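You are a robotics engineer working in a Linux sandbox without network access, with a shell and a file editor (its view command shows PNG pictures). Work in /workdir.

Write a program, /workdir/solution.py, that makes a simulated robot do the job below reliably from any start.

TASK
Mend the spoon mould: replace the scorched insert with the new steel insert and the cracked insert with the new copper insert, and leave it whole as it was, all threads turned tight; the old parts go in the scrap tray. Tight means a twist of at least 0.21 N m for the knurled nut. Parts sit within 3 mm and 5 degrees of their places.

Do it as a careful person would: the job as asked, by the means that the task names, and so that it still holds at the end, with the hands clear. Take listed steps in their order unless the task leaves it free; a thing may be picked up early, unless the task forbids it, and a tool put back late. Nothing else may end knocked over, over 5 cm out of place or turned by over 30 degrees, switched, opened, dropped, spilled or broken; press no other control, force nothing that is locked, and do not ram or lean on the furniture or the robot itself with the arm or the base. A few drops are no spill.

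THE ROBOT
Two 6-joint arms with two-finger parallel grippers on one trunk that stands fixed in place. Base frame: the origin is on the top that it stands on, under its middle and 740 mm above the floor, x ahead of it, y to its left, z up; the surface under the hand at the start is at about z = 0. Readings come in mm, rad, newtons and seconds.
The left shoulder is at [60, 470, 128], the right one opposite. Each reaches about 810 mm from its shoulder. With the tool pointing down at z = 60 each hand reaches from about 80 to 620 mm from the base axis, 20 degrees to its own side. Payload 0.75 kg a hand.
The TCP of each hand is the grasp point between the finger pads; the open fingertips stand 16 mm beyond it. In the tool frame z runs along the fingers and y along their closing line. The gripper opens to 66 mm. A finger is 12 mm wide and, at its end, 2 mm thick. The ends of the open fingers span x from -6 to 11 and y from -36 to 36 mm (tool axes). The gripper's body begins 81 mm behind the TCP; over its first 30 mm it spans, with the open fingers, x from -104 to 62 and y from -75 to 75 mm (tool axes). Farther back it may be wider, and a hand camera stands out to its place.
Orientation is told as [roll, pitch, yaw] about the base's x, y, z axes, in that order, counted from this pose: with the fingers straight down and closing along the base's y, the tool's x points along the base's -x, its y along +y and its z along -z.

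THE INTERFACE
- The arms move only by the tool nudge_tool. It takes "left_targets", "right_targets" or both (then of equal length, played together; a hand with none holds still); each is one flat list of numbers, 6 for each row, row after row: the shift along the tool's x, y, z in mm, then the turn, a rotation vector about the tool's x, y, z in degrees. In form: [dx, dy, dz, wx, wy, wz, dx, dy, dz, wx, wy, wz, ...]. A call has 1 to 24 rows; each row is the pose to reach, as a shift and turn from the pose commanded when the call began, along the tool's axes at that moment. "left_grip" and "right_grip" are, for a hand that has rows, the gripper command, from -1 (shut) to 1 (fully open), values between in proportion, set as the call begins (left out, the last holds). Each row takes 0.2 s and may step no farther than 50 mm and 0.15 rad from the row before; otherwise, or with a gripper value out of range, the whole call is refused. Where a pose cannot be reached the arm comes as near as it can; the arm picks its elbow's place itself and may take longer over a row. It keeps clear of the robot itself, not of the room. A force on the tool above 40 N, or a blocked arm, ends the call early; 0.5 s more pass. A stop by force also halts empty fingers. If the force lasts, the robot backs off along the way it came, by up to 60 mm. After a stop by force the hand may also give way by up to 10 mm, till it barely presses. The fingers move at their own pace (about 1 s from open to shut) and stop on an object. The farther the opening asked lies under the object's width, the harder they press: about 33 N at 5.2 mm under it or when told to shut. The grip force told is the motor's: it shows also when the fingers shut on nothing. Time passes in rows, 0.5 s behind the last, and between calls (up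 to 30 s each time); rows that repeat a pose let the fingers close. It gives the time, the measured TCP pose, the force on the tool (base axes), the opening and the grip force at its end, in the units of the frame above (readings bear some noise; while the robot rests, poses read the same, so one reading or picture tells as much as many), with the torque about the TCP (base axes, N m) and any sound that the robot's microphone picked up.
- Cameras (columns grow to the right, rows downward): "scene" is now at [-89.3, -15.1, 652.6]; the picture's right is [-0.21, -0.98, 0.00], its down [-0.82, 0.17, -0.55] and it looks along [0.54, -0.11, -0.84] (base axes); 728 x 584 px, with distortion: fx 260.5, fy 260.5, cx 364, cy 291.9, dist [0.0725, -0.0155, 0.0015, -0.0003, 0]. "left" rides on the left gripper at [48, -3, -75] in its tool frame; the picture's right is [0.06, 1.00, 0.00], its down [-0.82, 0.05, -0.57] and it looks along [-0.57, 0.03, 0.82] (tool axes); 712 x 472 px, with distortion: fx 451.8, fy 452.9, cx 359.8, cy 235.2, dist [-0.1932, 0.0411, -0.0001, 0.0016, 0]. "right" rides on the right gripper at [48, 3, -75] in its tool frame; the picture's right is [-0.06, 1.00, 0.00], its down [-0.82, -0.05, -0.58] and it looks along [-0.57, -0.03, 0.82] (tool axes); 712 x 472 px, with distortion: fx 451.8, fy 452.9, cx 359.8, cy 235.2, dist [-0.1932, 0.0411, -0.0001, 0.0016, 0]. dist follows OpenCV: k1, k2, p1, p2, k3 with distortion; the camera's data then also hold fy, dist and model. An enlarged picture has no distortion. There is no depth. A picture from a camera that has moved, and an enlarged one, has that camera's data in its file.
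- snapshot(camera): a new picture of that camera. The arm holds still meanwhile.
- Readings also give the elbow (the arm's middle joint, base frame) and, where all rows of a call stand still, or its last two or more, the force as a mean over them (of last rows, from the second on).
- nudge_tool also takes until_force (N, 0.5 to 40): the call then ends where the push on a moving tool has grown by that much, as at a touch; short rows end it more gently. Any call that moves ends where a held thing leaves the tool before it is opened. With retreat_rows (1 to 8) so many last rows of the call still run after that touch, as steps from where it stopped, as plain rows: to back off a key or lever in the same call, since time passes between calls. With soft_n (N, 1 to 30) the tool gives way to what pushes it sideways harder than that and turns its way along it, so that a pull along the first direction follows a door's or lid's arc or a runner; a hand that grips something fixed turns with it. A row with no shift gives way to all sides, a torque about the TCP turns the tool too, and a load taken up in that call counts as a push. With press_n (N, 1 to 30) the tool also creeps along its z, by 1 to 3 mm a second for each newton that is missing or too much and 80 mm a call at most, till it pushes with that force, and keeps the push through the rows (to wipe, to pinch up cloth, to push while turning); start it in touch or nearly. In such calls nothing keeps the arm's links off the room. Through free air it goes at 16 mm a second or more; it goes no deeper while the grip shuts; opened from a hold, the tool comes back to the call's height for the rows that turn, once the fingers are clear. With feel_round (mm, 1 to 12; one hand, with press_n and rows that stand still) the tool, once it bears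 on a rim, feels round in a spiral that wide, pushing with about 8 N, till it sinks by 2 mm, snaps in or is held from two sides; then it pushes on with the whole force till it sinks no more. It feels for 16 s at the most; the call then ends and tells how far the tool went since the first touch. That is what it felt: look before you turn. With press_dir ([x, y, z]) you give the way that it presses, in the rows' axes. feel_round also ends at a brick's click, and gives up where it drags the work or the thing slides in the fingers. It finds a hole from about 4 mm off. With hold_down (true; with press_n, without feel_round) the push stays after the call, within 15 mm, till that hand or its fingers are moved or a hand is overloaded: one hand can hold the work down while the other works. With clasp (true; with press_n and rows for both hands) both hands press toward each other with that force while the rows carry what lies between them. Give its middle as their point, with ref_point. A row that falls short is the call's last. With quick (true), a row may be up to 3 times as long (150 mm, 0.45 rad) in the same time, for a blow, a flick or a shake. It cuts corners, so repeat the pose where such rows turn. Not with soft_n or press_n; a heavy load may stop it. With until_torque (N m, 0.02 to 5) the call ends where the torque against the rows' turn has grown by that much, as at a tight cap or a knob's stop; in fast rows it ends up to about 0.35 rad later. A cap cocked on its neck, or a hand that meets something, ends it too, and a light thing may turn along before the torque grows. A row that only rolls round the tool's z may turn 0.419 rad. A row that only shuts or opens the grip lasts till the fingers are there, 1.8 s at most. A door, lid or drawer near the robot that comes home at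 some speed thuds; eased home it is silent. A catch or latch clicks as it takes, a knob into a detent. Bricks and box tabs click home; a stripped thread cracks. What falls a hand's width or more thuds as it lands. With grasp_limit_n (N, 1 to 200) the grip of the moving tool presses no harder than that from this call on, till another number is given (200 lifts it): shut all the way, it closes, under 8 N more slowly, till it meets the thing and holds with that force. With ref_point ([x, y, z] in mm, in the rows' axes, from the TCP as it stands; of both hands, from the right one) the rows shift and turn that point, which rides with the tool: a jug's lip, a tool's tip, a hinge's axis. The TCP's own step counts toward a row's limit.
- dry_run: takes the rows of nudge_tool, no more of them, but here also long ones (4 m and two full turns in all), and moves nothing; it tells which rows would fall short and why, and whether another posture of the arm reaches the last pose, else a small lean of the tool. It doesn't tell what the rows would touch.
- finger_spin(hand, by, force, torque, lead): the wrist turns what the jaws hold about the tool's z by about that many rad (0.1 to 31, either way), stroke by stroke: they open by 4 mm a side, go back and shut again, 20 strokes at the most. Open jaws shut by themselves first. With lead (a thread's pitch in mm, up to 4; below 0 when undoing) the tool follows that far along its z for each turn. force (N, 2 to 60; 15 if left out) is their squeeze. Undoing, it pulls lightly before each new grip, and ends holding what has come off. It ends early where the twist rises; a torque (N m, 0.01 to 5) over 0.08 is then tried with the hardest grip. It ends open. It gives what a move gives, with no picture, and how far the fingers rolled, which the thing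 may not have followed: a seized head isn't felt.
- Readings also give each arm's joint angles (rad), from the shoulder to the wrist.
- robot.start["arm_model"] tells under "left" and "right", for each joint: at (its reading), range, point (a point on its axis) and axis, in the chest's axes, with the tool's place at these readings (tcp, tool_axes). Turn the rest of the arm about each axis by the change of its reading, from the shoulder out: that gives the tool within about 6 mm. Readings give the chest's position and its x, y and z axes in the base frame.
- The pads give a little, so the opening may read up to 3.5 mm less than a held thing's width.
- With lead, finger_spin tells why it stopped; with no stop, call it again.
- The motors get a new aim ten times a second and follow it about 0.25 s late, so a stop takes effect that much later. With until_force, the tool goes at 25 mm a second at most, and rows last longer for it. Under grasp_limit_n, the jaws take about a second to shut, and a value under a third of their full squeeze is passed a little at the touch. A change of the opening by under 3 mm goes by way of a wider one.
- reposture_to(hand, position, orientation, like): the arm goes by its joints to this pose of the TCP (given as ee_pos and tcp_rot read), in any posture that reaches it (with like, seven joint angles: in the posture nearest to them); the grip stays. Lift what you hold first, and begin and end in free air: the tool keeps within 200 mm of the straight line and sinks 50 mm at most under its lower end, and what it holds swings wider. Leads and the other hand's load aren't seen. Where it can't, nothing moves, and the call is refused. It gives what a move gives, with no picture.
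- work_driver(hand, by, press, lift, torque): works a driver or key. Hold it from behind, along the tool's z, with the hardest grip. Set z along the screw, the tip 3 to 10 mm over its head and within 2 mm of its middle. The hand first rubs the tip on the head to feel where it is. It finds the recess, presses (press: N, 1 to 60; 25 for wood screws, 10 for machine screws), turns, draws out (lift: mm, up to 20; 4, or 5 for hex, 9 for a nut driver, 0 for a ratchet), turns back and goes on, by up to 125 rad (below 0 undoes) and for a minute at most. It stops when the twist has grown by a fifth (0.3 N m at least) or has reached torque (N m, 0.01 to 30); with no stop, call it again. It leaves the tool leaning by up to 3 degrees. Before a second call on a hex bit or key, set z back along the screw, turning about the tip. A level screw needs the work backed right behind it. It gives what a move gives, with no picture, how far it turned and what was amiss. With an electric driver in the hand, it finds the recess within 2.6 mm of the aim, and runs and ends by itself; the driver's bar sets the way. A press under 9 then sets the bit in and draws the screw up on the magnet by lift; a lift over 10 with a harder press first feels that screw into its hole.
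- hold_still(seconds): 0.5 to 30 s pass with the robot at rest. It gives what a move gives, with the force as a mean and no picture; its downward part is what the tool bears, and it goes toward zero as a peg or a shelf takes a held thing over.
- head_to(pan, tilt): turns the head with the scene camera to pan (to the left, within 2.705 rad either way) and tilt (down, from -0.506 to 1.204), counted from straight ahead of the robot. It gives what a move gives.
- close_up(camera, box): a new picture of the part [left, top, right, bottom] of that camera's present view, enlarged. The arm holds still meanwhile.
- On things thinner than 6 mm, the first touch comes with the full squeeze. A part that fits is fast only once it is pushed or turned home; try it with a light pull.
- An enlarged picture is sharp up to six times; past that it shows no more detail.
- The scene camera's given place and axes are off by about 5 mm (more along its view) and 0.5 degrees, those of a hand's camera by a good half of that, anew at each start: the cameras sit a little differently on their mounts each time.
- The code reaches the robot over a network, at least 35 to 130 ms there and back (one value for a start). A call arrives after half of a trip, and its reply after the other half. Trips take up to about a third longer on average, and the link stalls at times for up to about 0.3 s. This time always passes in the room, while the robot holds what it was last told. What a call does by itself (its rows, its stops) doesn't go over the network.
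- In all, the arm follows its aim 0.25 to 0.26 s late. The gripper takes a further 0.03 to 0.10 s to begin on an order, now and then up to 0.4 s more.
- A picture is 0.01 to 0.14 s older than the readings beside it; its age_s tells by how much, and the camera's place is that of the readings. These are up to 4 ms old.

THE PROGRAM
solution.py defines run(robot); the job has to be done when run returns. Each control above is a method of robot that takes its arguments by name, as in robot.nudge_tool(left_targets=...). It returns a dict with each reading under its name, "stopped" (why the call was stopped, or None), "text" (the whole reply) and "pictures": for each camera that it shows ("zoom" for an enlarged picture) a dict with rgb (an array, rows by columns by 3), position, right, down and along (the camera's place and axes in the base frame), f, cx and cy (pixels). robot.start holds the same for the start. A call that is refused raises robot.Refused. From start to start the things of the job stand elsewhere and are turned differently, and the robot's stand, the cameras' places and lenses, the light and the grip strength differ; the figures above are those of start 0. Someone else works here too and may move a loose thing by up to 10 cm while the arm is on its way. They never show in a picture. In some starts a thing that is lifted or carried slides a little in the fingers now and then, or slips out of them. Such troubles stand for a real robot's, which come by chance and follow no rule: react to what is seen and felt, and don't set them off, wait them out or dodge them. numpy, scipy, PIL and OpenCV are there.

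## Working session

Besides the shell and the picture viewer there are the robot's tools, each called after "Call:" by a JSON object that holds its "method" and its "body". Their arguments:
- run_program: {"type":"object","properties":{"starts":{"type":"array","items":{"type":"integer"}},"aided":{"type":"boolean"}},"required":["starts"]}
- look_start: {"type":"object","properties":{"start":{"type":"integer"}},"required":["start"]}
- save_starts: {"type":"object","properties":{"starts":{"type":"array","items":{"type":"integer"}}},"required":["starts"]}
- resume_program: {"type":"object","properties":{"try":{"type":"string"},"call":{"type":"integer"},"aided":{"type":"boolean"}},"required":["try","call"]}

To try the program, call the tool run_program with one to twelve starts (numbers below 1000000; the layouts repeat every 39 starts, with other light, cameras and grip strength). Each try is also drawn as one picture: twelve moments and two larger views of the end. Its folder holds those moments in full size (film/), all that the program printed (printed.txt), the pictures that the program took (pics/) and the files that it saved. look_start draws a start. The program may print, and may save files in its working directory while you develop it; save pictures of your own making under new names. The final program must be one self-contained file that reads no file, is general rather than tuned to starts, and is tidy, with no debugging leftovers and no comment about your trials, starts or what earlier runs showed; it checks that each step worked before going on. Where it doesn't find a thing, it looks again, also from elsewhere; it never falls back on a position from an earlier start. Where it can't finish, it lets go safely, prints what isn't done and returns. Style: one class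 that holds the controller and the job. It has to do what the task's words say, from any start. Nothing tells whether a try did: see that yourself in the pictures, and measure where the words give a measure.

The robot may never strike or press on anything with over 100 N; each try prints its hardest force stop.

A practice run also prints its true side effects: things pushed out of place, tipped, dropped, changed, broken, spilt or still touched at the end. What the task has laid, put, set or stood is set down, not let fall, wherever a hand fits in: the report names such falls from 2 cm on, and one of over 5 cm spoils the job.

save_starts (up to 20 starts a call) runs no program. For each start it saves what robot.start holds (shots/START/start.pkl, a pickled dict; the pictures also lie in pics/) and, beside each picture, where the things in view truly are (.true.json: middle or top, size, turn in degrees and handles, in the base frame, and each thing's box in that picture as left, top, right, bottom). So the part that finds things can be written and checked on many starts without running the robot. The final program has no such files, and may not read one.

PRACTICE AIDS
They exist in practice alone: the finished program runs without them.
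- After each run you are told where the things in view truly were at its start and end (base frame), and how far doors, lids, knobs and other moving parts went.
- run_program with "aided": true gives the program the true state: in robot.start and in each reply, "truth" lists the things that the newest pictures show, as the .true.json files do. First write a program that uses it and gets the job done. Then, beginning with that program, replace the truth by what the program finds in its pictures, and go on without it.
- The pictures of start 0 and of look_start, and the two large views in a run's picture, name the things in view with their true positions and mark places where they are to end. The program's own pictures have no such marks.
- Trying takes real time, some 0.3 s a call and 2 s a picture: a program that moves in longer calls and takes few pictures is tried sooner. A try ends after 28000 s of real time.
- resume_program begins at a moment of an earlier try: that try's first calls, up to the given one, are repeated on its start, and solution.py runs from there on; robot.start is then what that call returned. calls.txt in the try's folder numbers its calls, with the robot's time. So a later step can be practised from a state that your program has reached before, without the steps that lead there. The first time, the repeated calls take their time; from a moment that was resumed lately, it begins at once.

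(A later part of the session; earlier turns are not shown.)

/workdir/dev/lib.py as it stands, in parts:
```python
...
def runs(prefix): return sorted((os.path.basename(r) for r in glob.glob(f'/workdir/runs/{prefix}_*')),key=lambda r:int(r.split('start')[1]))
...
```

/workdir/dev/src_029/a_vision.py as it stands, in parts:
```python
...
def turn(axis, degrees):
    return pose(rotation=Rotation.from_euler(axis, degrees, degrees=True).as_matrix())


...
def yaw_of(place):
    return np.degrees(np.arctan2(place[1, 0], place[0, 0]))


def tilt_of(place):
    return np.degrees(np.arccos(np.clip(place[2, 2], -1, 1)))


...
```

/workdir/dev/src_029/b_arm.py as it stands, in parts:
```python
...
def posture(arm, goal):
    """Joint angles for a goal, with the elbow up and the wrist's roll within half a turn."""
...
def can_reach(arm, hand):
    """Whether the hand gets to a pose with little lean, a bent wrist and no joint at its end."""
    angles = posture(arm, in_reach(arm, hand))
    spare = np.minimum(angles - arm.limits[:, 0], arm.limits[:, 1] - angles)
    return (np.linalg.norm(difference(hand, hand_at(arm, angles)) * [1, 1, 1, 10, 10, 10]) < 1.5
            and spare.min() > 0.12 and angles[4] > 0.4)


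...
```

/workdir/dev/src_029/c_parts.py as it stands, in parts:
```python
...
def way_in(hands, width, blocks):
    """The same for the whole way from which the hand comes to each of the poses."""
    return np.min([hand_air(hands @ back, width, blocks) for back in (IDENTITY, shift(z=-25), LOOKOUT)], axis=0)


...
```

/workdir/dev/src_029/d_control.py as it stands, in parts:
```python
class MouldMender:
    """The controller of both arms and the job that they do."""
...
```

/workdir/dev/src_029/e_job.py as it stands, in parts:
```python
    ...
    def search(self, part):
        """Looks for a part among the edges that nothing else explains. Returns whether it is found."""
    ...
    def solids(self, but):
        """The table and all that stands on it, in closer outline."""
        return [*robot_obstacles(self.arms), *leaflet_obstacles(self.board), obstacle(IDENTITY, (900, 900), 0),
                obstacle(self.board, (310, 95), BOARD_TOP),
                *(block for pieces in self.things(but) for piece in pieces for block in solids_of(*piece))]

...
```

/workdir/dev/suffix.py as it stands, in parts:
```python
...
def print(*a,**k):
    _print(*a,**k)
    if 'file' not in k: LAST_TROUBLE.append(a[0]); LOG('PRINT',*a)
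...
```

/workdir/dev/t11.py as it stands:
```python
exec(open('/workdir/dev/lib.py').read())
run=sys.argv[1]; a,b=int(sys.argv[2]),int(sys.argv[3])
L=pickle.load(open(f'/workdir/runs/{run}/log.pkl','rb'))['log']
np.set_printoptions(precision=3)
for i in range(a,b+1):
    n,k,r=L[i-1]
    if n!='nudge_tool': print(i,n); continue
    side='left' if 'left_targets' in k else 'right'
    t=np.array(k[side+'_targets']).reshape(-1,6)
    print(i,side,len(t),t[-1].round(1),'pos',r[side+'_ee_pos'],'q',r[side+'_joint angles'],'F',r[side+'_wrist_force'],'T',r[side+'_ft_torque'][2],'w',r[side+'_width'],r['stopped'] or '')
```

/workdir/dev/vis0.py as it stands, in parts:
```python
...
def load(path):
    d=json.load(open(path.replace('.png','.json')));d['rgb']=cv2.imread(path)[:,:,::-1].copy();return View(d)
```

View /workdir/runs/029_start44/film.png

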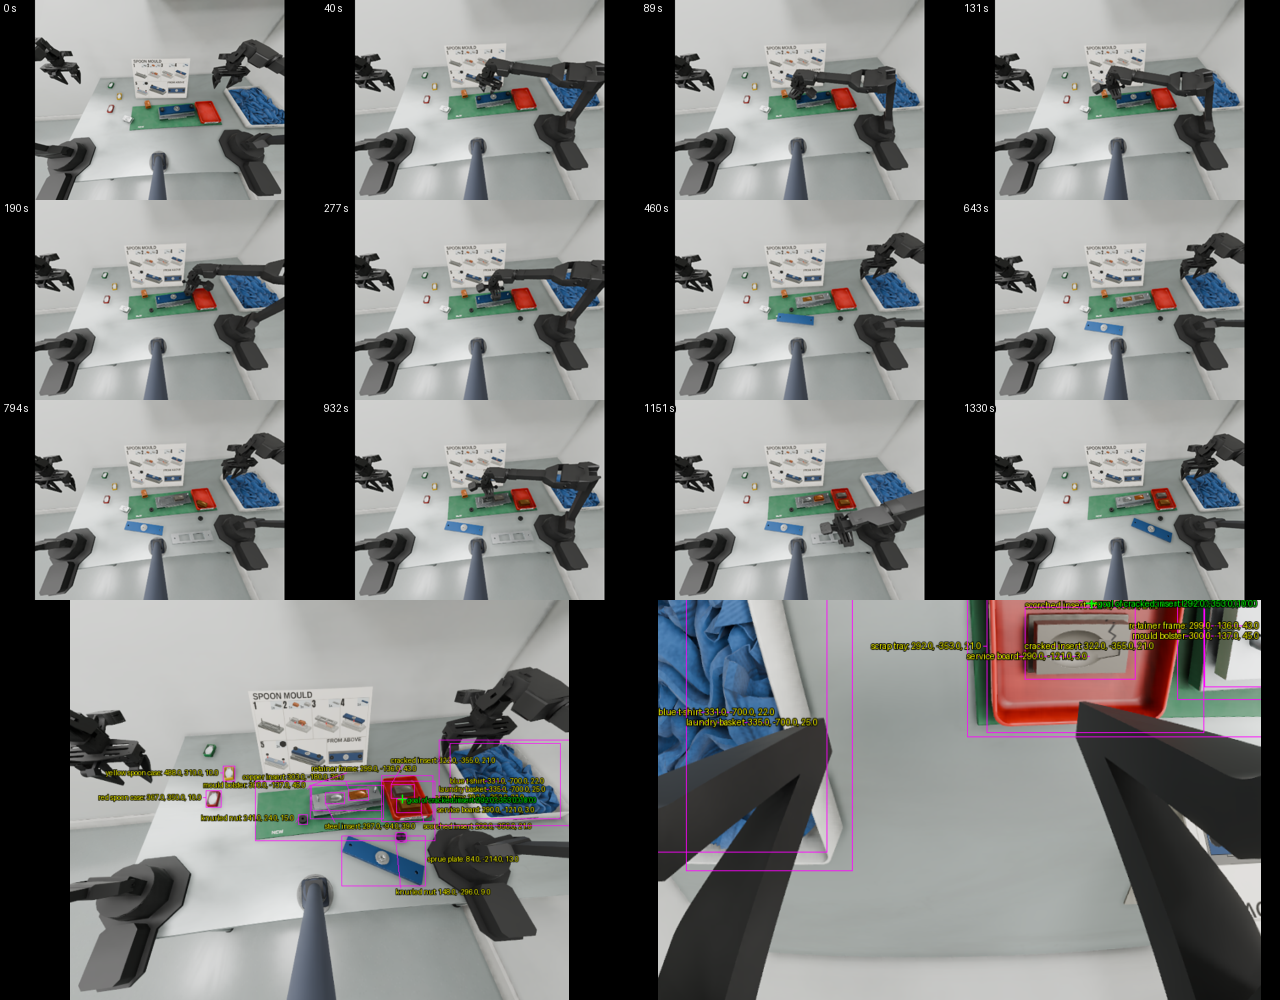

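```bash
cd /workdir; cat > dev/t22.py <<'EOF'
exec(open('/workdir/dev/lib.py').read())
rows=[]
for run in runs('025')+runs('029')+runs('027')+runs('023'):
    L=pickle.load(open(f'/workdir/runs/{run}/log.pkl','rb'))['log']
    for i,(n,k,r) in enumerate(L):
        if n!='nudge_tool': continue
        side='left' if 'left_targets' in k else 'right'
        q=r[side+'_joint angles']; F=np.array(r[side+'_wrist_force']); w=r[side+'_width']; p=r[side+'_ee_pos']
        rows.append((q[3],np.linalg.norm(F[:2]),52<w<58 and r[side+'_grasp_force']>10,'limit' in (r['stopped'] or ''),np.hypot(p[0]-60,abs(p[1]-470*(1 if side=='left' else -1))),p[2]))
        if rows[-1][3] and not rows[-2][3] and run!='029_start44': print(run,i+1,side,p,q[3],w,F)
R=np.array(rows,float)
for heavy in (0,1):
    for lo,hi in zip([0,.7,.75,.8,.9,1,1.1,1.2,1.4,1.7],[.7,.75,.8,.9,1,1.1,1.2,1.4,1.7,3]):
        m=(R[:,2]==heavy)&(R[:,0]>=lo)&(R[:,0]<hi)
        if m.any(): print(heavy,lo,hi,m.sum(),np.percentile(R[m,1],[50,90,99,100]),'stops',R[m,3].sum(),'dist',np.percentile(R[m,4],[0,50,100]))
EOF
python dev/t22.py; grep -h "PUT sprue\|PUT retainer" runs/029_*/log.txt | grep "lean 0" | awk '{$1=$2=$3="";print}' | head -40 | tr '\n' ';' | sed 's/tilt 0 lean 0//g; s/PUT//g; s/  */ /g'
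```

```text
029_start48 1059 right [63.4, -277.1, 19.1] 2.592 28.5 [0.3 0.4 4.3]
027_start18 485 right [137.5, 92.2, 93.8] 0.714 55.6 [ 0.3  2.7 -2.1]
027_start18 490 right [169.2, 98.3, 86.0] 0.843 55.6 [ -3.8 -17.2  -8.9]
023_start4 1097 right [309.0, -38.2, 94.6] 1.309 55.7 [ -7.8 -11.2  -7. ]
0 0 0.7 79 [17.1 27.2 29.9 30. ] stops 0.0 dist [465.  561.8 609.5]
0 0.7 0.75 78 [17.7 26.4 28.6 29. ] stops 0.0 dist [476.9 560.6 664.8]
0 0.75 0.8 123 [14.8 26.5 28.2 29.7] stops 0.0 dist [474.6 560.8 653.7]
0 0.8 0.9 438 [ 8.8 23.1 28.  29. ] stops 0.0 dist [511.1 558.7 636. ]
0 0.9 1 959 [ 9.2 21.6 26.7 30.3] stops 0.0 dist [464.3 536.1 571.8]
0 1 1.1 1017 [ 7.2 19.6 24.7 27.4] stops 0.0 dist [472.8 525.3 597. ]
0 1.1 1.2 2110 [ 6.5 17.3 21.6 24.7] stops 0.0 dist [470.  514.5 554.5]
0 1.2 1.4 3006 [ 5.6 15.6 20.  23.2] stops 0.0 dist [416.7 494.8 527.2]
0 1.4 1.7 2939 [ 3.9 13.2 17.6 20.2] stops 0.0 dist [351.3 457.4 498.8]
0 1.7 3 11359 [ 2.6  9.  13.1 16.7] stops 1.0 dist [166.7 352.  504.8]
1 0 0.7 23 [18.2 27.8 31.9 32.2] stops 0.0 dist [502.  503.2 566.4]
1 0.7 0.75 63 [11.1 25.9 32.4 32.4] stops 6.0 dist [500.5 503.3 577.5]
1 0.75 0.8 12 [12.5 26.1 28.1 28.2] stops 1.0 dist [502.  532.7 577.8]
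1 0.8 0.9 39 [12.4 25.8 29.5 31.2] stops 3.0 dist [499.8 549.5 578.7]
1 0.9 1 65 [10.1 22.9 28.  28.7] stops 0.0 dist [491.7 502.2 564.6]
1 1 1.1 206 [10.1 23.1 25.6 26.7] stops 1.0 dist [490. 500. 515.]
1 1.1 1.2 211 [ 5.  18.4 23.9 25.2] stops 0.0 dist [492.  500.3 513.4]
1 1.2 1.4 1379 [ 4.3 17.  22.2 23.9] stops 1.0 dist [460.8 480.4 501.2]
1 1.4 1.7 2409 [ 3.3 14.2 18.8 20.6] stops 0.0 dist [397.1 450.4 490.1]
1 1.7 3 2434 [ 2.2  9.2 15.6 17.9] stops 0.0 dist [216.  375.5 478.9]
 sprue plate right [ 150. -170. 0.] ; retainer frame right [ 50. -210. 0.] ; retainer frame right [ 50. -210. 0.] ; sprue plate right [130. -90. 0.] ; retainer frame right [ 60. -190. 0.] ; sprue plate right [ 20. -230. 0.] ; retainer frame right [ 120. -260. 0.] ; sprue plate right [ 130. -240. 0.] ; retainer frame right [ 20. -210. 0.] ; retainer frame right [ 20. -210. 0.] ; retainer frame right [ 20. -210. 0.] ; sprue plate right [ 140. -120. 0.] ; sprue plate left [ 80. 120. 0.4] ; sprue plate left [ 120. 70. 0.] ; retainer frame right [ 40. -210. 0.] ; sprue plate left [ 140. 80. 0.] ; sprue plate right [ 110. -110. 0.] ; sprue plate right [ 90. -220. 0.] ; sprue plate right [ 120. -100. 0.] ; retainer frame right [ 20. -210. 0.] ; sprue plate right [ 160. -100. 0.] ; sprue plate right [ 160. -100. 0.] ; retainer frame right [ 60. -200. 0.] ; sprue plate right [ 120. -160. 0.] ; retainer frame right [ 20. -210. 0.] ; retainer frame right [ 20. -210. 0.6] ; retainer frame right [ 20. -210. 0.5] ; retainer frame right [ 20. -210. 0.2] ; retainer frame right [ 20. -210. 0.3] ; retainer frame right [ 20. -210. 0.1] ; retainer frame right [ 20. -220. 0.3] ; retainer frame right [ 20. -200.1 1.6] tilt 1 lean 0; retainer frame right [ 20. -210. 0.4] ; retainer frame right [ 20. -210. 0.1] ; retainer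 frame right [ 50. -220. 0.] ; sprue plate right [ 180. -100. 0.] ; retainer frame right [ 80. -190. 0.] ; sprue plate right [ 150. -100. 0.] ; sprue plate right [ 150. -100. 0.] ; retainer frame right [ 50. -210. 0.] ;
```

```bash
cd /workdir; cat > dev/t23.py <<'EOF'
exec(open('/workdir/dev/t18.py').read().split("if __name__=='__main__' and sys.argv[0].endswith('t18.py')")[0])
def load(run,k):
    s=MouldMender.__new__(MouldMender); s.__dict__.update(vars(ck(run,k))); return s
if sys.argv[0].endswith('t23.py'):
    s=load('029_start49',11); p=s.frame
    print(p.place[:3,3],yaw_of(p.place),tilt_of(p.place))
    for spin in (0,180):
        h=p.place@turn('z',spin)@p.grip
        print(spin,[round(way_in(h[None],56,[b])[0],1) for b in s.solids(p)],can_reach(s.right,h),posture(s.right,h).round(2)*100,s.right.limits.T*100)
EOF
python dev/t23.py; F='settle\|travel\|recognise\| feel\| roll\| grip \| sight\| lift\|RECOVER\|find_mould'; grep -v "$F" runs/029_start49/log.txt | sed -n '/===== 11 /,$p' | grep -v observe | cut -c1-170 | sed -n '1,3p;13,60p'; grep -v "$F" runs/029_start57/log.txt | sed -n '/===== 4 /,$p' | cut -c1-170 | head -12; ls runs/029_start57/pics | tail -4
```

```text
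[  20.5 -209.4   -2.9] -89.97317682756933 0.491127139885789
0 [np.float64(17.5), np.float64(442.9), np.float64(79.1), np.float64(287.1), np.float64(367.1), np.float64(0.1), np.float64(94.2), np.float64(157.7), np.float64(172.6), np.float64(243.0), np.float64(199.1), np.float64(193.4), np.float64(198.0), np.float64(184.1), np.float64(188.6), np.float64(216.3), np.float64(278.0), np.float64(123.0), np.float64(123.1), np.float64(130.1), np.float64(139.7), np.float64(134.0), np.float64(120.3), np.float64(114.6), np.float64(20.0), np.float64(27.7), np.float64(24.7), np.float64(163.4), np.float64(168.9), np.float64(219.6), np.float64(224.9)] True [173.  -1. 237.  -1.  78.  16.] [[-305.4 -181.5    3.5 -305.4 -183.3 -305.4]
 [ 305.4  122.2  310.7  305.4  219.9  305.4]]
180 [np.float64(72.0), np.float64(497.0), np.float64(24.5), np.float64(287.6), np.float64(367.6), np.float64(0.1), np.float64(93.5), np.float64(158.2), np.float64(172.3), np.float64(239.1), np.float64(199.2), np.float64(193.4), np.float64(197.9), np.float64(184.0), np.float64(188.5), np.float64(178.6), np.float64(281.3), np.float64(128.4), np.float64(128.5), np.float64(128.4), np.float64(166.6), np.float64(160.4), np.float64(120.4), np.float64(114.7), np.float64(19.9), np.float64(27.9), np.float64(23.4), np.float64(170.1), np.float64(175.7), np.float64(224.8), np.float64(230.2)] False [ 173.   -3.  240.   -1.   78. -297.] [[-305.4 -181.5    3.5 -305.4 -183.3 -305.4]
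 [ 305.4  122.2  310.7  305.4  219.9  305.4]]
 409   555 p89 ===== 11 fitting the retainer frame real 1197
 412   560 p91  TAKE retainer frame right makeshift 56 lean 0 air 0.6 tilt 0 [-3.5  0.  20. ] [180.   0.  -0.]
 425   576 p94  PUT retainer frame right [  20.  -210.     0.6] tilt 0 lean 0
 553   687 p118 PRINT While fitting the retainer frame: the retainer frame can't be set upright.
 580   704 p129  PUT retainer frame right [  20.  -220.     0.3] tilt 0 lean 0
 581   711 p129 DROP retainer frame [ 122.2 -231.1  122.3] [ -0.    0.4 -10.9] over 14 of 25
 584   714 p129 PRINT While fitting the retainer frame: dropped on purpose.
 594   720 p135  SEARCH retainer frame True pics 4 cpu 22 [  96.9 -276.7   -5.6] [-0.8 -0.2 12.3] t1 TRUE [  93.4 -275.9   -6. ] yaw 12 tilt 0
 602   720 p143  TAKE retainer frame right proper tilt 1 [-3.   0.  19.5] [ 180.    0.    0.]
 618   767 p146 DROP retainer frame [ 31.1 -81.9 103.7] [-0.2 -0.5  3.9] over 12 of 21
 621   772 p146 PRINT While fitting the retainer frame: dropped on purpose.
 634   779 p155  SEARCH retainer frame True pics 4 cpu 21 [ 31.1 -80.7  16. ] [-0.4 -0.2  3.5] t0 TRUE [ 30.1 -80.7  17. ] yaw 3 tilt 0
 669   926 p179  SEARCH right nut False pics 21 cpu 83 [ 33.9 -81.   -1. ] [  0.9   1.  -84.6] t1 TRUE [ 32.1 -80.5   0. ] yaw -69 tilt 0
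 678   938 p187  TAKE retainer frame right makeshift 56 lean 0 air 1.4 tilt 0 [-18.5   0.   20. ] [ 180.    0.  180.]
 696   960 p190  PUT retainer frame right [  20.  -200.1    1.6] tilt 1 lean 0
 710   981 p192  TAKE retainer frame right makeshift 56 lean 0 air 0.7 tilt 0 [  3.5   0.   20. ] [ 180.    0.  180.]
 722   992 p195  PUT retainer frame right [  20.  -210.     0.4] tilt 0 lean 0
 735  1003 p197  TAKE retainer frame right makeshift 56 lean 1 air 0.5 tilt 1 [  3.5   0.   20. ] [ 180.    0.  180.]
 748  1015 p200  PUT retainer frame right [  20.  -210.     0.1] tilt 0 lean 0
 761  1025 p202  TAKE retainer frame right makeshift 56 lean 1 air 0.4 tilt 1 [  3.5   0.   20. ] [ 180.    0.  180.]
 774  1037 p205  PUT retainer frame right [  20.  -210.     0.7] tilt 0 lean 1
 787  1048 p207  TAKE retainer frame right makeshift 56 lean 2 air 0.7 tilt 2 [  3.5   0.   20. ] [ 180.    0.  180.]
 803  1063 p210  PUT retainer frame right [  20.  -210.1    1.3] tilt 1 lean 7
 815  1073 p212  TAKE retainer frame right proper tilt 12 [ 3.  -0.  19.5] [ 180.    0.  180.]
 819  1076 p214 PRINT While fitting the retainer frame: the retainer frame is not where it was.
 829  1085 p220  SEARCH right nut True pics 4 cpu 7 [ 33.5 -81.    0.2] [  0.6  -0.1 -10.5] t1 TRUE [ 32.1 -80.5   0. ] yaw -69 tilt 0
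 833  1085 p224  SEARCH retainer frame True pics 4 cpu 19 [  73.8 -289.5   -0.4] [  -7.5    2.1 -174.2] t8 TRUE [  71.5 -289.9   -6. ] yaw -175 tilt 0
 840  1085 p231  TAKE retainer frame right proper tilt 8 [ 3.  -0.  19.5] [ 180.    0.  180.]
 851  1128 p234  PUT retainer frame right [  50. -220.    0.] tilt 0 lean 0
 857  1137 p235 PRINT While fitting the retainer frame: the retainer frame met something where it was to lie.
 886  1155 p246  PUT retainer frame right [  50. -220.    0.] tilt 0 lean 6
 892  1169 p247 PRINT While fitting the retainer frame: the retainer frame met something where it was to lie.
 892  1169 p247 ===== 21 letting go real 2142
 908  1181 p247  PUT retainer frame right [  50. -220.    0.] tilt 0 lean 6
 913  1186 p248 PRINT While letting go: the retainer frame met something where it was to lie.
 938  1204 p256  PUT retainer frame right [ 150.   90.    0.] tilt 0 lean 12
 939  1210 p256 DROP retainer frame [-138.5 -131.6  133.6] [ -0.8   3.1 143.2] over 18 of 30
 940  1210 p256 SOUND ['heard: thud']
 942  1214 p256 PRINT While letting go: dropped on purpose.
 952  1221 p262  SEARCH retainer frame True pics 4 cpu 19 [-137.9 -132.8    9.3] [   7.7    2.1  139.4] t8 TRUE [-138.2 -129.5    0. ] yaw 138 tilt 7
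 958  1221 p268 PRINT Not done: fitting the retainer frame, fitting the sprue plate, fitting the left nut, fitting the right nut, running the left nut down, running the r
 958  1221 p268 PRINT calls 958 clock 1221.0 real 2261
 194   367 p47 ===== 4 taking off the sprue plate real 825
 201   376 p52  TAKE sprue plate right proper tilt 0 [-3.   0.  19.5] [ 180.    0.    0.]
 203   382 p53  observe sprue plate 0.88 [ 0.2 -0.  45.3] [-0.1 -0.   0. ] TRUE [  0.   0.  45.] yaw 0 tilt 0
 205   385 p54  observe sprue plate 0.91 [ 0.2 -0.1 45.5] [-0.3 -0.1  0. ] TRUE [  0.   0.  45.] yaw 0 tilt 0
 220   399 p54  PUT sprue plate right [ 120. -230.    0.] tilt 0 lean 0
 221   402 p54 DROP sprue plate [ 66.9 -53.8 110.2] [ 0.1  1.   3. ] over 8 of 18
 224   405 p54 PRINT While taking off the sprue plate: dropped on purpose.
 229   413 p55 MOVED sprue plate [294.0, -78.0, 63.0] -99.0 -> [224.0, -135.0, 45.0] -97.0 tilt 2
 237   413 p63  SEARCH sprue plate True pics 4 cpu 23 [ 66.5 -62.9  29.8] [ 0.9 -2.   1.9] t2 TRUE [ 67.2 -60.2  22. ] yaw 2 tilt 2
 242   413 p68 PRINT While taking off the sprue plate: the fingers can't get at the sprue plate.
 253   413 p79 PRINT While taking off the sprue plate: the fingers can't get at the sprue plate.
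 264   413 p90 PRINT While taking off the sprue plate: the fingers can't get at the sprue plate.
321_zoom.json
321_zoom.png
322_zoom.json
322_zoom.png
```

```bash
cd /workdir; L(){ awk -v a=$2 -v b=$3 '$1>=a && $1<=b' runs/029_start$1/log.txt | grep -v "${4:-recognise\|RECOVER\|find_mould\|travel}" | cut -c1-${5:-175}; }; echo --49; L 49 832 858; echo --41; grep -n "PRINT\|MOVED" runs/029_start41/log.txt | cut -c1-150; echo --48; L 48 1040 1062 | cut -c1-150;  python dev/t11.py 029_start48 1053 1060 | cut -c1-200
```

```text
--49
 833  1085 p224  SEARCH retainer frame True pics 4 cpu 19 [  73.8 -289.5   -0.4] [  -7.5    2.1 -174.2] t8 TRUE [  71.5 -289.9   -6. ] yaw -175 tilt 0
 840  1085 p231  TAKE retainer frame right proper tilt 8 [ 3.  -0.  19.5] [ 180.    0.  180.]
 842  1119 p232  observe retainer frame 0.79 [  76.4 -287.2   -9.2] [  -0.8   -0.2 -173.9] TRUE [  71.5 -289.9   -6. ] yaw -175 tilt 0
 844  1122 p233  observe retainer frame 0.64 [  76.6 -287.7   -8.3] [  -0.7    0.  -174.1] TRUE [  71.5 -289.9   -6. ] yaw -175 tilt 0
 844  1122 p233  settle 0 [-0.3  0.5 -2.3] -> [-0.3  0.5 -2.3] [ 0.2  0.3 -0.4] sag [  2.2 -18.7  -3.1   0.5  -0.5   4.6]
 845  1123 p233  settle 0 [-0.3 -0.4 -0.5] -> [-0.3 -0.4 -0.5] [ 0.2 -0.1  0.5] sag [  3.  -19.1  -1.9  -0.2  -2.6   3. ]
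 850  1128 p233  feel True plan [  5.5  10.9  16.4] got [  4.8   9.8  16.5] F [-14 -14 -11]
 850  1128 p233  lift True 4 16.02197209243509 [ 0.9 -0.4 18.6] sag [  2.9 -22.2  -2.7  -3.1  -2.4   7.1]
 851  1128 p234  grip ['0.74'] [ 6.1 -0.1 -0.6] [ -0.   -0.1 179.4] w 55.8 at [  76.6 -286.7   10.6] [  -0.2    0.  -173.8] TRUE [  71.4 -288.9   13. ] yaw -174 tilt 1
 851  1128 p234  PUT retainer frame right [  50. -220.    0.] tilt 0 lean 0
 853  1134 p235  grip ['0.77'] [ 6.1 -0.2 -0.6] [  0.1  -0.1 179.4] w 55.8 at [  82.5 -256.5   19.3] [  -0.1   -0.4 -159.3] TRUE [  78.8 -258.1   20. ] yaw -160 tilt 0
 857  1137 p235  feel False plan [-2.7 -5.4 -8.1] got [-1.4 -1.5 -1.8] F [ 13  20  26]
 857  1137 p235 PRINT While fitting the retainer frame: the retainer frame met something where it was to lie.
--41
197: 293   437 p53 PRINT While fitting the steel insert: the steel insert is not where it was.
229: 314   482 p67 PRINT While fitting the steel insert: the steel insert is not where it was.
264: 341   534 p82 PRINT While fitting the steel insert: the fingers did not close on the steel insert.
389: 563   787 p127 PRINT While fitting the copper insert: dropped on purpose.
605: 926  1144 p212 PRINT While fitting the right nut: dropped on purpose.
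761:1165  1524 p245 PRINT While tightening the right nut: the right nut is not tight.
791:1223  1584 p258 PRINT The mould is mended.
792:1223  1584 p258 PRINT calls 1223 clock 1584.2 real 2767
--48
1041  1284 p222  observe right nut 0.84 [224.6 -95.   -8.7] [ -0.3   1.7 -64.8] TRUE [224.3 -97.5  -6. ] yaw -13 tilt 0
1043  1287 p223  observe right nut 0.80 [223.3 -96.7  -7.4] [ -0.7   1.7 -64.8] TRUE [224.3 -97.5  -6. ] yaw -13 tilt 0
1044  1288 p223  settle 1 [-1.7  1.1 -2.7] -> [-0.3  0.3 -0. ] [ 0.6 -0.1  0.2] sag [  4.9 -10.8  -7.6   0.8   2.2   5.3]
1045  1289 p223  settle 0 [ 0.7  0.1  0.5] -> [ 0.7  0.1  0.5] [-0.1  0.1 -0. ] sag [  3.5 -10.7  -8.5   1.1   3.5   4.1]
1050  1293 p223  feel True plan [  4.9   9.8  14.7] got [  5.7  10.9  16.2] F [-9 -9 -9]
1050  1293 p223  lift True 4 17.193451834898752 [ 0.5 -0.3 19.8] sag [ 3.3 -5.5 -9.1 -1.4  5.4  2.7]
1051  1293 p224  grip ['0.08', '0.12'] [-0.9  4.5 -1.3] [-0.9 -0.1  0.4] w 28.5 at [223.9 -96.5  12.3] [ -0.    0.1 -64.6] TRUE [228.9 -94.7  13. ] ya
1051  1293 p224  PUT right nut right [  60. -270.    0.] tilt 0 lean 1
1053  1300 p225  grip ['0.07', '0.12'] [-0.9  4.5 -1.3] [-0.9 -0.1  0.4] w 28.5 at [ 222.9 -197.5   18.4] [  0.4  -0.  -79. ] TRUE [ 227.7 -197.5   18
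1059  1304 p225 STOPPED stopped in row 1 (right hand): the force on the tool passed its limit at 45 N (the readings are from after the stop); the comm
1059  1305 p225 PRINT While fitting the right nut: the right arm was stopped in row 1 (right hand): the force on the tool passed its limit at 45 N (th
1053 snapshot
1054 right 2 [-1.7  1.  14.8 -0.2 -0.1  0.7] pos [63.6, -277.7, 29.6] q [1.531, -0.258, 0.0, 2.576, 0.026, 0.867, 1.484] F [-1.0, 1.2, 5.8] T 0.04 w 28.5 
1055 right 1 [ 0.5 -0.3  3.1  0.1  0.  -0.3] pos [63.8, -277.5, 26.1] q [1.531, -0.246, 0.0, 2.581, 0.026, 0.85, 1.484] F [0.2, 2.0, 6.3] T 0.07 w 28.5 
1056 right 1 [-0.2  0.3  3.  -0.  -0.1 -0. ] pos [63.9, -277.0, 23.1] q [1.531, -0.232, 0.0, 2.585, 0.026, 0.834, 1.484] F [-0.5, 1.4, 6.5] T 0.03 w 28.5 
1057 right 1 [ 0.3  0.3  3.  -0.   0.   0.1] pos [63.7, -277.1, 20.5] q [1.532, -0.223, 0.0, 2.588, 0.028, 0.822, 1.485] F [1.3, 1.7, 6.5] T 0.11 w 28.5 
1058 right 1 [-0.2  0.3  3.  -0.  -0.1 -0.1] pos [63.4, -277.2, 19.1] q [1.532, -0.222, 0.0, 2.592, 0.028, 0.815, 1.485] F [-0.6, -0.5, 23.7] T 0.07 w 28.5 
1059 right 1 [ 0.3  0.3  3.  -0.   0.   0.1] pos [63.4, -277.1, 19.1] q [1.532, -0.222, 0.0, 2.592, 0.028, 0.813, 1.485] F [0.3, 0.4, 4.3] T -0.03 w 28.5 stopped in row 1 (right hand): the force on th
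1060 right 1 [ 1.1  3.8 -3.3 -0.7 -0.2 -0.1] pos [62.2, -276.5, 19.9] q [1.538, -0.223, 0.0, 2.59, 0.028, 0.817, 1.492] F [1.6, -4.1, -4.8] T 0.02 w 28.5 
```

```bash
cd /workdir; L(){ awk -v a=$2 -v b=$3 '$1>=a && $1<=b' runs/029_start$1/log.txt | grep -v "${4:-recognise\|RECOVER\|find_mould\|travel}" | cut -c1-${5:-175}; }; python dev/t11.py 029_start48 1045 1047 | cut -c1-200; echo --41; L 41 285 362 "RECOVER\|find_mould\|travel\|recognise [^s]\|recognise s[cp]" ; grep " twist" runs/029_start41/log.txt runs/029_start46/log.txt | cut -d' ' -f5- | sed 's/0\././g; s/,//g' | cut -c1-400
```

```text
1045 right 4 [ 0.9 -2.2 24.  -0.2 -0.   0. ] pos [160.0, -290.8, 18.7] q [1.061, -0.211, 0.0, 2.583, 0.003, 0.764, 0.778] F [-0.9, 1.1, 6.6] T 0.06 w 42.9 
1046 right 1 [0. 0. 0. 0. 0. 0.] pos [161.0, -295.3, 18.0] q [1.054, -0.209, 0.0, 2.587, -0.01, 0.775, 0.775] F [2.1, -5.3, 18.2] T 0.1 w 28.5 
1047 right 1 [-4.   0.3 -9.6 -1.  -1.8 -0.4] pos [161.8, -293.1, 21.9] q [1.054, -0.23, 0.0, 2.587, -0.007, 0.773, 0.775] F [2.0, 4.1, -7.3] T 0.0 w 28.5 
--41
 287   429 p51  feel False plan [ -2.7  -5.4  -8.2 -10.9 -13.6] got [-2.3 -5.7 -8.9 -9.6 -9.8] F [  2   2   2  11  16]
 291   432 p52  observe scorched insert 0.78 [257.5 -21.1   4.9] [-0.7 -0.6  3.5] TRUE [256.7 -21.5   4. ] yaw 3 tilt 0
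 291   432 p52 ===== 8 fitting the steel insert real 995
 291   432 p52  TAKE steel insert right makeshift 34 lean 20 air 8.8 tilt 1 [22.8 -0.  26.5] [180.  20.  -0.]
 293   437 p53  observe steel insert 0.49 [ -68.3 -152.2   -4.9] [  1.    0.4  22.4] TRUE [ -68.6 -150.8   -6. ] yaw 22 tilt 0
 293   437 p53 PRINT While fitting the steel insert: the steel insert is not where it was.
 301   448 p56   recognise steel insert 56 0.88 275 [ -67.4 -151.8   -5.1] [ 0.9 -1.7 21.8]
 301   448 p56   recognise steel insert 56 0.85 258 [ -68.2 -153.4   -1. ] [  1.2   0.7  22.5]
 301   448 p56   recognise steel insert 56 0.88 276 [ -67.5 -151.5   -6.2] [ 0.9 -1.6 21.8]
 301   448 p56   recognise steel insert 56 0.88 275 [ -67.4 -152.    -4.4] [ 0.8 -1.7 21.8]
 301   448 p56   recognise steel insert 56 0.59 98 [ -68.6 -153.7    6.1] [ -21.3   -1.1 -157.1]
 301   448 p56   recognise steel insert 56 0.78 110 [ -68.6 -161.1   24.1] [-152.2  -20.7   15.7]
 301   448 p56   recognise steel insert 56 0.62 106 [ -64.1 -161.3    7.8] [  37.2    1.6 -158.2]
 301   448 p56   recognise steel insert 56 0.85 139 [ -64.3 -158.8   23.8] [-163.1   19.5   28.4]
 301   448 p56   recognise steel insert 56 0.80 226 [ -69.2 -153.9   -0.9] [  1.1   3.6  23.4]
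 301   448 p56   recognise steel insert 56 0.53 49 [ -69.7 -151.3   14.2] [ -89.8    2.1 -158.3]
 301   448 p56   recognise steel insert 56 0.72 96 [ -66.4 -159.8   20.7] [ 146.1    2.4 -158.5]
 301   448 p56   recognise steel insert 56 0.85 133 [ -68.8 -160.    21.7] [-161.7  -21.6   15.5]
 301   448 p56   recognise steel insert 56 0.52 39 [ -61.7 -169.2   12.4] [-60.8  -3.9  20.9]
 301   448 p56   recognise steel insert 56 0.80 127 [ -67.1 -157.7   20.6] [ 177.7    0.9 -158. ]
 302   448 p57   recognise steel insert 57 0.86 260 [ -67.6 -151.4   -6.7] [ 0.8 -1.5 21.8]
 303   448 p58   recognise steel insert 58 0.86 263 [ -67.6 -151.3   -7. ] [ 0.8 -1.5 21.9]
 304   448 p59   recognise steel insert 59 0.86 260 [ -67.6 -151.2   -7.3] [ 0.8 -1.5 21.8]
 304   448 p59  SEARCH steel insert True pics 4 cpu 23 [ -67.5 -152.    -5. ] [ 0.8 -1.5 21.9] t2 TRUE [ -68.6 -150.8   -6. ] yaw 22 tilt 0
 311   448 p66  TAKE steel insert right makeshift 34 lean 19 air 9.5 tilt 2 [22.8 -0.  26.5] [180.  20.  -0.]
 314   482 p67  observe steel insert 0.48 [ -67.5 -152.    -5. ] [ 0.8 -1.5 21.9] TRUE [ -68.6 -150.8   -6. ] yaw 22 tilt 0
 314   482 p67 PRINT While fitting the steel insert: the steel insert is not where it was.
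 322   492 p70   recognise steel insert 70 0.86 264 [ -67.5 -151.9   -4.9] [ 0.8 -1.5 21.9]
 322   492 p70   recognise steel insert 70 0.58 53 [-43.4  -4.   22. ] [ -18.7   -0.5 -179.7]
 322   492 p70   recognise steel insert 70 0.85 255 [ -68.1 -153.3   -1.1] [  1.1   0.5  22.4]
 322   492 p70   recognise steel insert 70 0.85 255 [ -68.1 -153.4   -1.1] [  1.1   0.5  22.4]
 322   492 p70   recognise steel insert 70 0.86 262 [ -67.4 -152.2   -4.2] [ 0.7 -1.6 21.8]
 322   492 p70   recognise steel insert 70 0.85 254 [ -68.1 -153.4   -1.3] [  0.9   0.4  22.4]
 322   492 p70   recognise steel insert 70 0.77 106 [ -68.6 -161.1   24.3] [ 152.2   20.8 -164.4]
 322   492 p70   recognise steel insert 70 0.74 187 [ -69.2 -154.4    0.5] [  1.1   3.8  23.5]
 322   492 p70   recognise steel insert 70 0.84 136 [ -64.4 -158.7   23.6] [-163.2   19.3   28.3]
 322   492 p70   recognise steel insert 70 0.76 189 [ -65.6 -152.5   -0.6] [ 1.2 -6.8 20.2]
 322   492 p70   recognise steel insert 70 0.59 91 [ -70.5 -145.7   17.6] [107.4  -2.1  21.6]
 322   492 p70   recognise steel insert 70 0.58 84 [ -71.9 -146.4   17.8] [107.3  -1.   22. ]
 322   492 p70   recognise steel insert 70 0.80 126 [ -67.4 -156.9   18.1] [-177.6   -1.    21.9]
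 322   492 p70   recognise steel insert 70 0.58 74 [ -64.2 -162.4   10.6] [  37.6    4.4 -159.2]
 323   492 p71   recognise steel insert 71 0.86 266 [ -68.1 -153.1   -2. ] [  0.9   0.4  22.4]
 324   492 p72   recognise steel insert 72 0.86 260 [ -67.6 -151.5   -6.4] [ 0.8 -1.4 21.8]
 325   492 p73   recognise steel insert 73 0.86 262 [ -67.6 -151.4   -6.7] [ 0.8 -1.5 21.8]
 325   492 p73  SEARCH steel insert True pics 4 cpu 24 [ -68.2 -152.1   -5. ] [  0.9   0.4  22.4] t1 TRUE [ -68.6 -150.8   -6. ] yaw 22 tilt 0
 332   492 p80  TAKE steel insert left makeshift 34 lean 30 air 6.9 tilt 1 [  9.    0.   22.6] [180. -30. 180.]
 334   525 p81  observe steel insert 0.59 [ -66.1 -151.9   -4.3] [-0.8  0.9 22.5] TRUE [ -68.6 -150.8   -6. ] yaw 22 tilt 0
 336   528 p82  observe steel insert 0.58 [ -66.1 -151.7   -4.3] [-0.4  1.5 22.3] TRUE [ -68.6 -150.8   -6. ] yaw 22 tilt 0
 338   530 p82  settle 2 [-2.2  1.5 -0.7] -> [-0.2  0.8 -0.2] [-0.2 -0.2 -0.1] sag [ -0.1 -27.7  -3.1   0.1  -1.1   0.3]
 340   532 p82  settle 1 [ 0.6 -0.8  4.9] -> [-0.3 -0.5  1. ] [ 0.   0.2  0.1] sag [ -0.3 -31.2  -5.8   0.8   0.6   0.6]
 341   534 p82 PRINT While fitting the steel insert: the fingers did not close on the steel insert.
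 355   545 p91   recognise steel insert 91 0.87 270 [ -67.5 -151.    -5.8] [ 0.8 -1.5 21.8]
 356   545 p92  TAKE steel insert left makeshift 34 lean 12 air 8.3 tilt 2 [ 27.5   0.   25.2] [180. -10. 180.]
 358   555 p93  observe steel insert 0.54 [ -65.3 -151.    -5.7] [-1.2  3.1 22.1] TRUE [ -68.6 -150.8   -6. ] yaw 22 tilt 0
 360   557 p94  observe steel insert 0.61 [ -65.4 -150.6   -4.1] [-0.3  1.1 22.4] TRUE [ -68.6 -150.8   -6. ] yaw 22 tilt 0
 362   560 p94  settle 2 [-0.9  4.3 -4.7] -> [ 0.2 -0.2  1.7] [ 0.1 -0.2 -0.1] sag [  0.8 -32.1  -0.2  -1.3  -1.    0.6]
 twist [.22 .37]
 twist [.2 .23 .24 .26 .25 .31 .36 .41 .36 .35 .36 .43 .36 .42 .42 .41 .48 .46 .56 .64]
 twist [.4 .11]
 twist [.33 .34 .37 .37 .37 .43 .42 .47 .54 .59 .56 .59 .69]
 twist [.37]
 twist [.33 .05]
 twist [.23 .31 .36 .35 .36 .41 .41 .42 .41 .45 .47 .46 .51 .49 .55 .54 .59 .65]
 twist [.65]
```

```bash
cd /workdir; grep -n -A32 "def choose_grasp\|def pick" dev/src_025/e_job.py | head -60; cat > dev/t24.py <<'EOF'
import re,glob,collections,numpy as np
D=collections.defaultdict(list)
for f in glob.glob('/workdir/runs/02[359]_*/log.txt'):
    L=open(f).read().split('\n')
    for i,l in enumerate(L):
        m=re.search(r'observe (\w+ \w+) (\d\.\d+) \[ *(\S+) +(\S+) +(\S+) *\].*TRUE \[ *(\S+) +(\S+) +(\S+) *\]',l)
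        if m:
            v=np.array(m.groups()[2:],float); off=np.linalg.norm(v[:2]-v[3:5])
            D[(m[1].split()[0] if 'insert' in m[1] else m[1].split()[1],'gone' if off>25 else 'there')].append(float(m[2]))
for k in sorted(D): print(k,len(D[k]),np.sort(D[k])[:8] if k[1]=='there' else np.sort(D[k])[-8:],np.median(D[k]))
EOF
python dev/t24.py
```

```text
282:    def choose_grasp(self, part):
283-        """The arm and the spin of the grip to take a part with; its own if there is room."""
284-        if part.seated:
285-            return part.arm, 0
286-        spins = np.arange(0, 360, 30 if part.shape is NUT else 180)
287-        hands = np.array([part.place @ turn("z", spin) @ part.grip for spin in spins])
288-        options = []
289-        for arm in self.arms:
290-            room = np.minimum(hand_room(arm, hands, part.opening, self.obstacles(part, False)), AMPLE_ROOM)
291-            roll = np.abs(wrist_roll(arm, hands)[1])
292-            direct = (arm is part.arm) & ((spins == 0) | (part.shape is NUT)) & (room > 0)
293-            worth = room + 100 * direct - 0.5 * roll - 1000 * (roll > ROLL_LIMIT)
294-            options.append((worth.max(), arm, spins[np.argmax(worth)]))
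295-        _, arm, spin = max(options, key=lambda option: option[0])
296-        if part.shape is NUT:
297-            part.place, spin = part.place @ turn("z", spin), 0
298-        return arm, spin
299-
300-    def approach(self, arm, part, spin=0):
301-        """Brings the open fingers round a part, looking at it from far and from near."""
302-        if part.seated and part.shape is NUT:
303-            part.place = level(self.mould @ part.seat, part.place[2, 3])
304-        grip = turn("z", spin) @ part.grip
305-        self.travel(arm, part.place @ grip @ LOOKOUT, part.opening)
306-        self.observe(arm, part, near=False)
307-        self.glide(arm, part.place @ grip @ shift(z=-27))
308-        self.observe(arm, part, near=True)
309-        self.settle(arm, part.place @ grip @ shift(z=-22), 1.5)
310-        self.glide(arm, part.place @ grip, pace=6)
311-        self.settle(arm, part.place @ grip, 0.8)
312-
313-    def grasp(self, arm, part, opening=0):
314-        self.send(arm, [arm.aim], opening)
--
329:    def pick(self, part):
330-        """Picks a part up, clear of where it lies, and returns the arm that holds it."""
331-        for arm in self.arms:
332-            if arm.held is part:
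333-                return arm
334-        arm, spin = self.choose_grasp(part)
335-        self.approach(arm, part, spin)
336-        if part.seated and part.shape is NUT:
337-            self.unscrew(arm, part)
338-        else:
339-            self.grasp(arm, part)
340-        arm.held, arm.in_hand, arm.empty_sag = part, inverse(self.hand(arm)) @ part.place, arm.sag
341-        underside = moved(part.place, footprint(part))[:, 2].max()
342-        self.raise_held(arm, 18 + (self.entry_height(part) if part.seated else underside))
343-        part.seated = False
344-        require(self.holds(arm, part), f"the {part.name} has slipped out")
345-        return arm
346-
347-    def fetch(self, part):
348-        """Gets a part into its own arm the right way round, by way of the table if it must."""
349-        for _ in range(3):
350-            arm = self.pick(part)
351-            seen = self.check_grip(arm, self.glance(arm))
352-            askew = difference(arm.in_hand @ part.grip, IDENTITY)
353-            if seen and arm is part.arm and np.linalg.norm(askew[3:]) < 0.2:
354-                return arm
('copper', 'gone') 2 [0.   0.28] 0.14
('copper', 'there') 205 [0.56 0.57 0.57 0.59 0.6  0.61 0.62 0.62] 0.73
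('cracked', 'gone') 1 [0.41] 0.41
('cracked', 'there') 115 [0.6  0.6  0.62 0.64 0.65 0.65 0.65 0.66] 0.76
('frame', 'gone') 1 [0.12] 0.12
('frame', 'there') 258 [0.28 0.52 0.56 0.56 0.57 0.57 0.57 0.57] 0.76
('nut', 'gone') 1 [0.] 0.0
('nut', 'there') 833 [0.63 0.63 0.63 0.64 0.64 0.64 0.64 0.65] 0.85
('plate', 'gone') 1 [0.13] 0.13
('plate', 'there') 215 [0.81 0.82 0.82 0.83 0.83 0.83 0.83 0.83] 0.88
('scorched', 'there') 115 [0.55 0.57 0.59 0.63 0.64 0.66 0.67 0.67] 0.78
('steel', 'gone') 5 [0.   0.02 0.76 0.78 0.83] 0.76
('steel', 'there') 202 [0.48 0.49 0.51 0.54 0.54 0.54 0.54 0.54] 0.69
('tray', 'there') 67 [0.67 0.69 0.69 0.71 0.72 0.73 0.73 0.73] 0.89
```

```bash
cd /workdir; L(){ awk -v a=$2 -v b=$3 '$1>=a && $1<=b' runs/029_start$1/log.txt | grep -v "${4:-recognise\|RECOVER\|find_mould\|travel}" | cut -c1-${5:-165}; }; for s in 46 54 58; do echo -- $s; grep "PRINT While" runs/029_start$s/log.txt | grep -v purpose | cut -c1-120; done; for s in 46 54 58; do echo -- $s; grep -v "recognise\|RECOVER\|find_mould\|settle" runs/029_start$s/log.txt | grep -B4 "PRINT.*\(met something\|stuck\|frame is not where\)" | cut -c1-165; done
```

```text
-- 46
 466   674 p101 PRINT While scrapping the cracked insert: the left hand has met something.
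 718  1029 p170 PRINT While fitting the retainer frame: the retainer frame is not where it was.
1156  1591 p255 PRINT While tightening the left nut: the left nut is not tight.
-- 54
 575   817 p136 PRINT While fitting the copper insert: the right hand has met something.
 596   840 p148 PRINT While fitting the copper insert: the right hand has met something.
 616   863 p160 PRINT While fitting the copper insert: the right hand has met something.
-- 58
 629   830 p118 PRINT While fitting the copper insert: the copper insert is stuck.
 669   876 p131 PRINT While fitting the copper insert: the right arm was stopped in row 7 (right hand): the held thing l
-- 46
 454   627 p99  TAKE cracked insert left makeshift 23 lean 29 air 3.9 tilt 66 [  7.4 -17.1  11.5] [  90.    0. -160.]
 456   663 p99  travel left [142.7 -57.   97.6] miss [ 3.3  2.   6.7]
 457   663 p100  observe cracked insert 0.65 [-49.4 -81.5  -5.6] [-64.3  -1.5  12.9] TRUE [-47.9 -90.5 -10. ] yaw 14 tilt 105
 459   666 p101  observe cracked insert 0.70 [-49.3 -81.3  -4.9] [-64.5  -2.   13.7] TRUE [-49.  -89.7 -10. ] yaw 15 tilt 105
 466   674 p101 PRINT While scrapping the cracked insert: the left hand has met something.
--
 715  1027 p168  travel right [  20.6 -223.8   78.1] miss [-0.1  0.6 -4.4]
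 716  1027 p169  observe retainer frame 0.59 [ 135.2 -212.6   -7.1] [ 0.4  0.4  7.5] TRUE [ 136.1 -214.1   -6. ] yaw 8 tilt 0
 718  1029 p170 MOVED retainer frame [23.0, -210.0, 8.0] -90.0 -> [-15.0, -244.0, 8.0] -89.0 tilt 0
 718  1029 p170  observe retainer frame 0.12 [ 135.2 -212.6   -7.1] [ 0.4  0.4  7.5] TRUE [ 175.1 -247.    -6. ] yaw 9 tilt 0
 718  1029 p170 PRINT While fitting the retainer frame: the retainer frame is not where it was.
-- 54
 558   781 p134  TAKE copper insert right makeshift 34 lean 2 air -1.3 tilt 2 [-25.5   0.   26. ] [180.   0.  -0.]
 559   801 p134  travel right [248.9 -67.5  92.6] miss [ 0.6  0.2  2.1]
 560   801 p135  observe copper insert 0.68 [-49.1 -70.9   3.7] [ 1.6 -1.8  4.6] TRUE [-52.  -69.8   0. ] yaw 5 tilt 0
 562   803 p136  observe copper insert 0.74 [-49.1 -71.4   3.6] [ 1.9 -2.7  5. ] TRUE [-52.  -69.8   0. ] yaw 5 tilt 0
 575   817 p136 PRINT While fitting the copper insert: the right hand has met something.
--
 589   826 p146  TAKE copper insert right makeshift 34 lean 3 air 0.6 tilt 3 [-25.5   0.   26. ] [180.   0.  -0.]
 590   835 p146  travel right [247.3 -67.8  95.1] miss [-3.9  1.6 11.9]
 591   835 p147  observe copper insert 0.66 [-48.1 -70.4   5.5] [ 1.9 -4.2  5.3] TRUE [-52.  -69.8   0. ] yaw 5 tilt 0
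 593   837 p148  observe copper insert 0.72 [-48.4 -71.    4.9] [ 2.  -4.3  5.3] TRUE [-52.  -69.8   0. ] yaw 5 tilt 0
 596   840 p148 PRINT While fitting the copper insert: the right hand has met something.
--
 610   849 p158  TAKE copper insert right makeshift 34 lean 5 air 0.0 tilt 5 [-25.5   0.   26. ] [180.   0.  -0.]
 611   858 p158  travel right [248.2 -65.6  96. ] miss [ 0.3  0.1 -0.7]
 612   858 p159  observe copper insert 0.67 [-48.2 -71.4   4.5] [ 1.8 -4.1  5.1] TRUE [-52.  -69.8   0. ] yaw 5 tilt 0
 614   860 p160  observe copper insert 0.72 [-48.5 -71.4   4.6] [ 2.2 -3.7  5. ] TRUE [-52.  -69.8   0. ] yaw 5 tilt 0
 616   863 p160 PRINT While fitting the copper insert: the right hand has met something.
-- 58
 614   814 p117  observe copper insert 0.80 [-138.9 -197.3   -7. ] [   0.9    1.1 -128. ] TRUE [-144.2 -196.    -6. ] yaw -129 tilt 0
 616   816 p118  observe copper insert 0.67 [-140.  -197.3   -6.4] [   1.2    0.7 -128.1] TRUE [-144.2 -196.    -6. ] yaw -129 tilt 0
 626   827 p118  feel False plan [  5.4  10.7  16.1] got [-1.4 -2.4 -2.7] F [-4 -4 -6]
 626   827 p118  lift False 5 18.494580195706153 [-0.7 -2.5  0. ] sag [  0.5 -16.9 -15.5   0.1  -1.3  -0.2]
 629   830 p118 PRINT While fitting the copper insert: the copper insert is stuck.
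```

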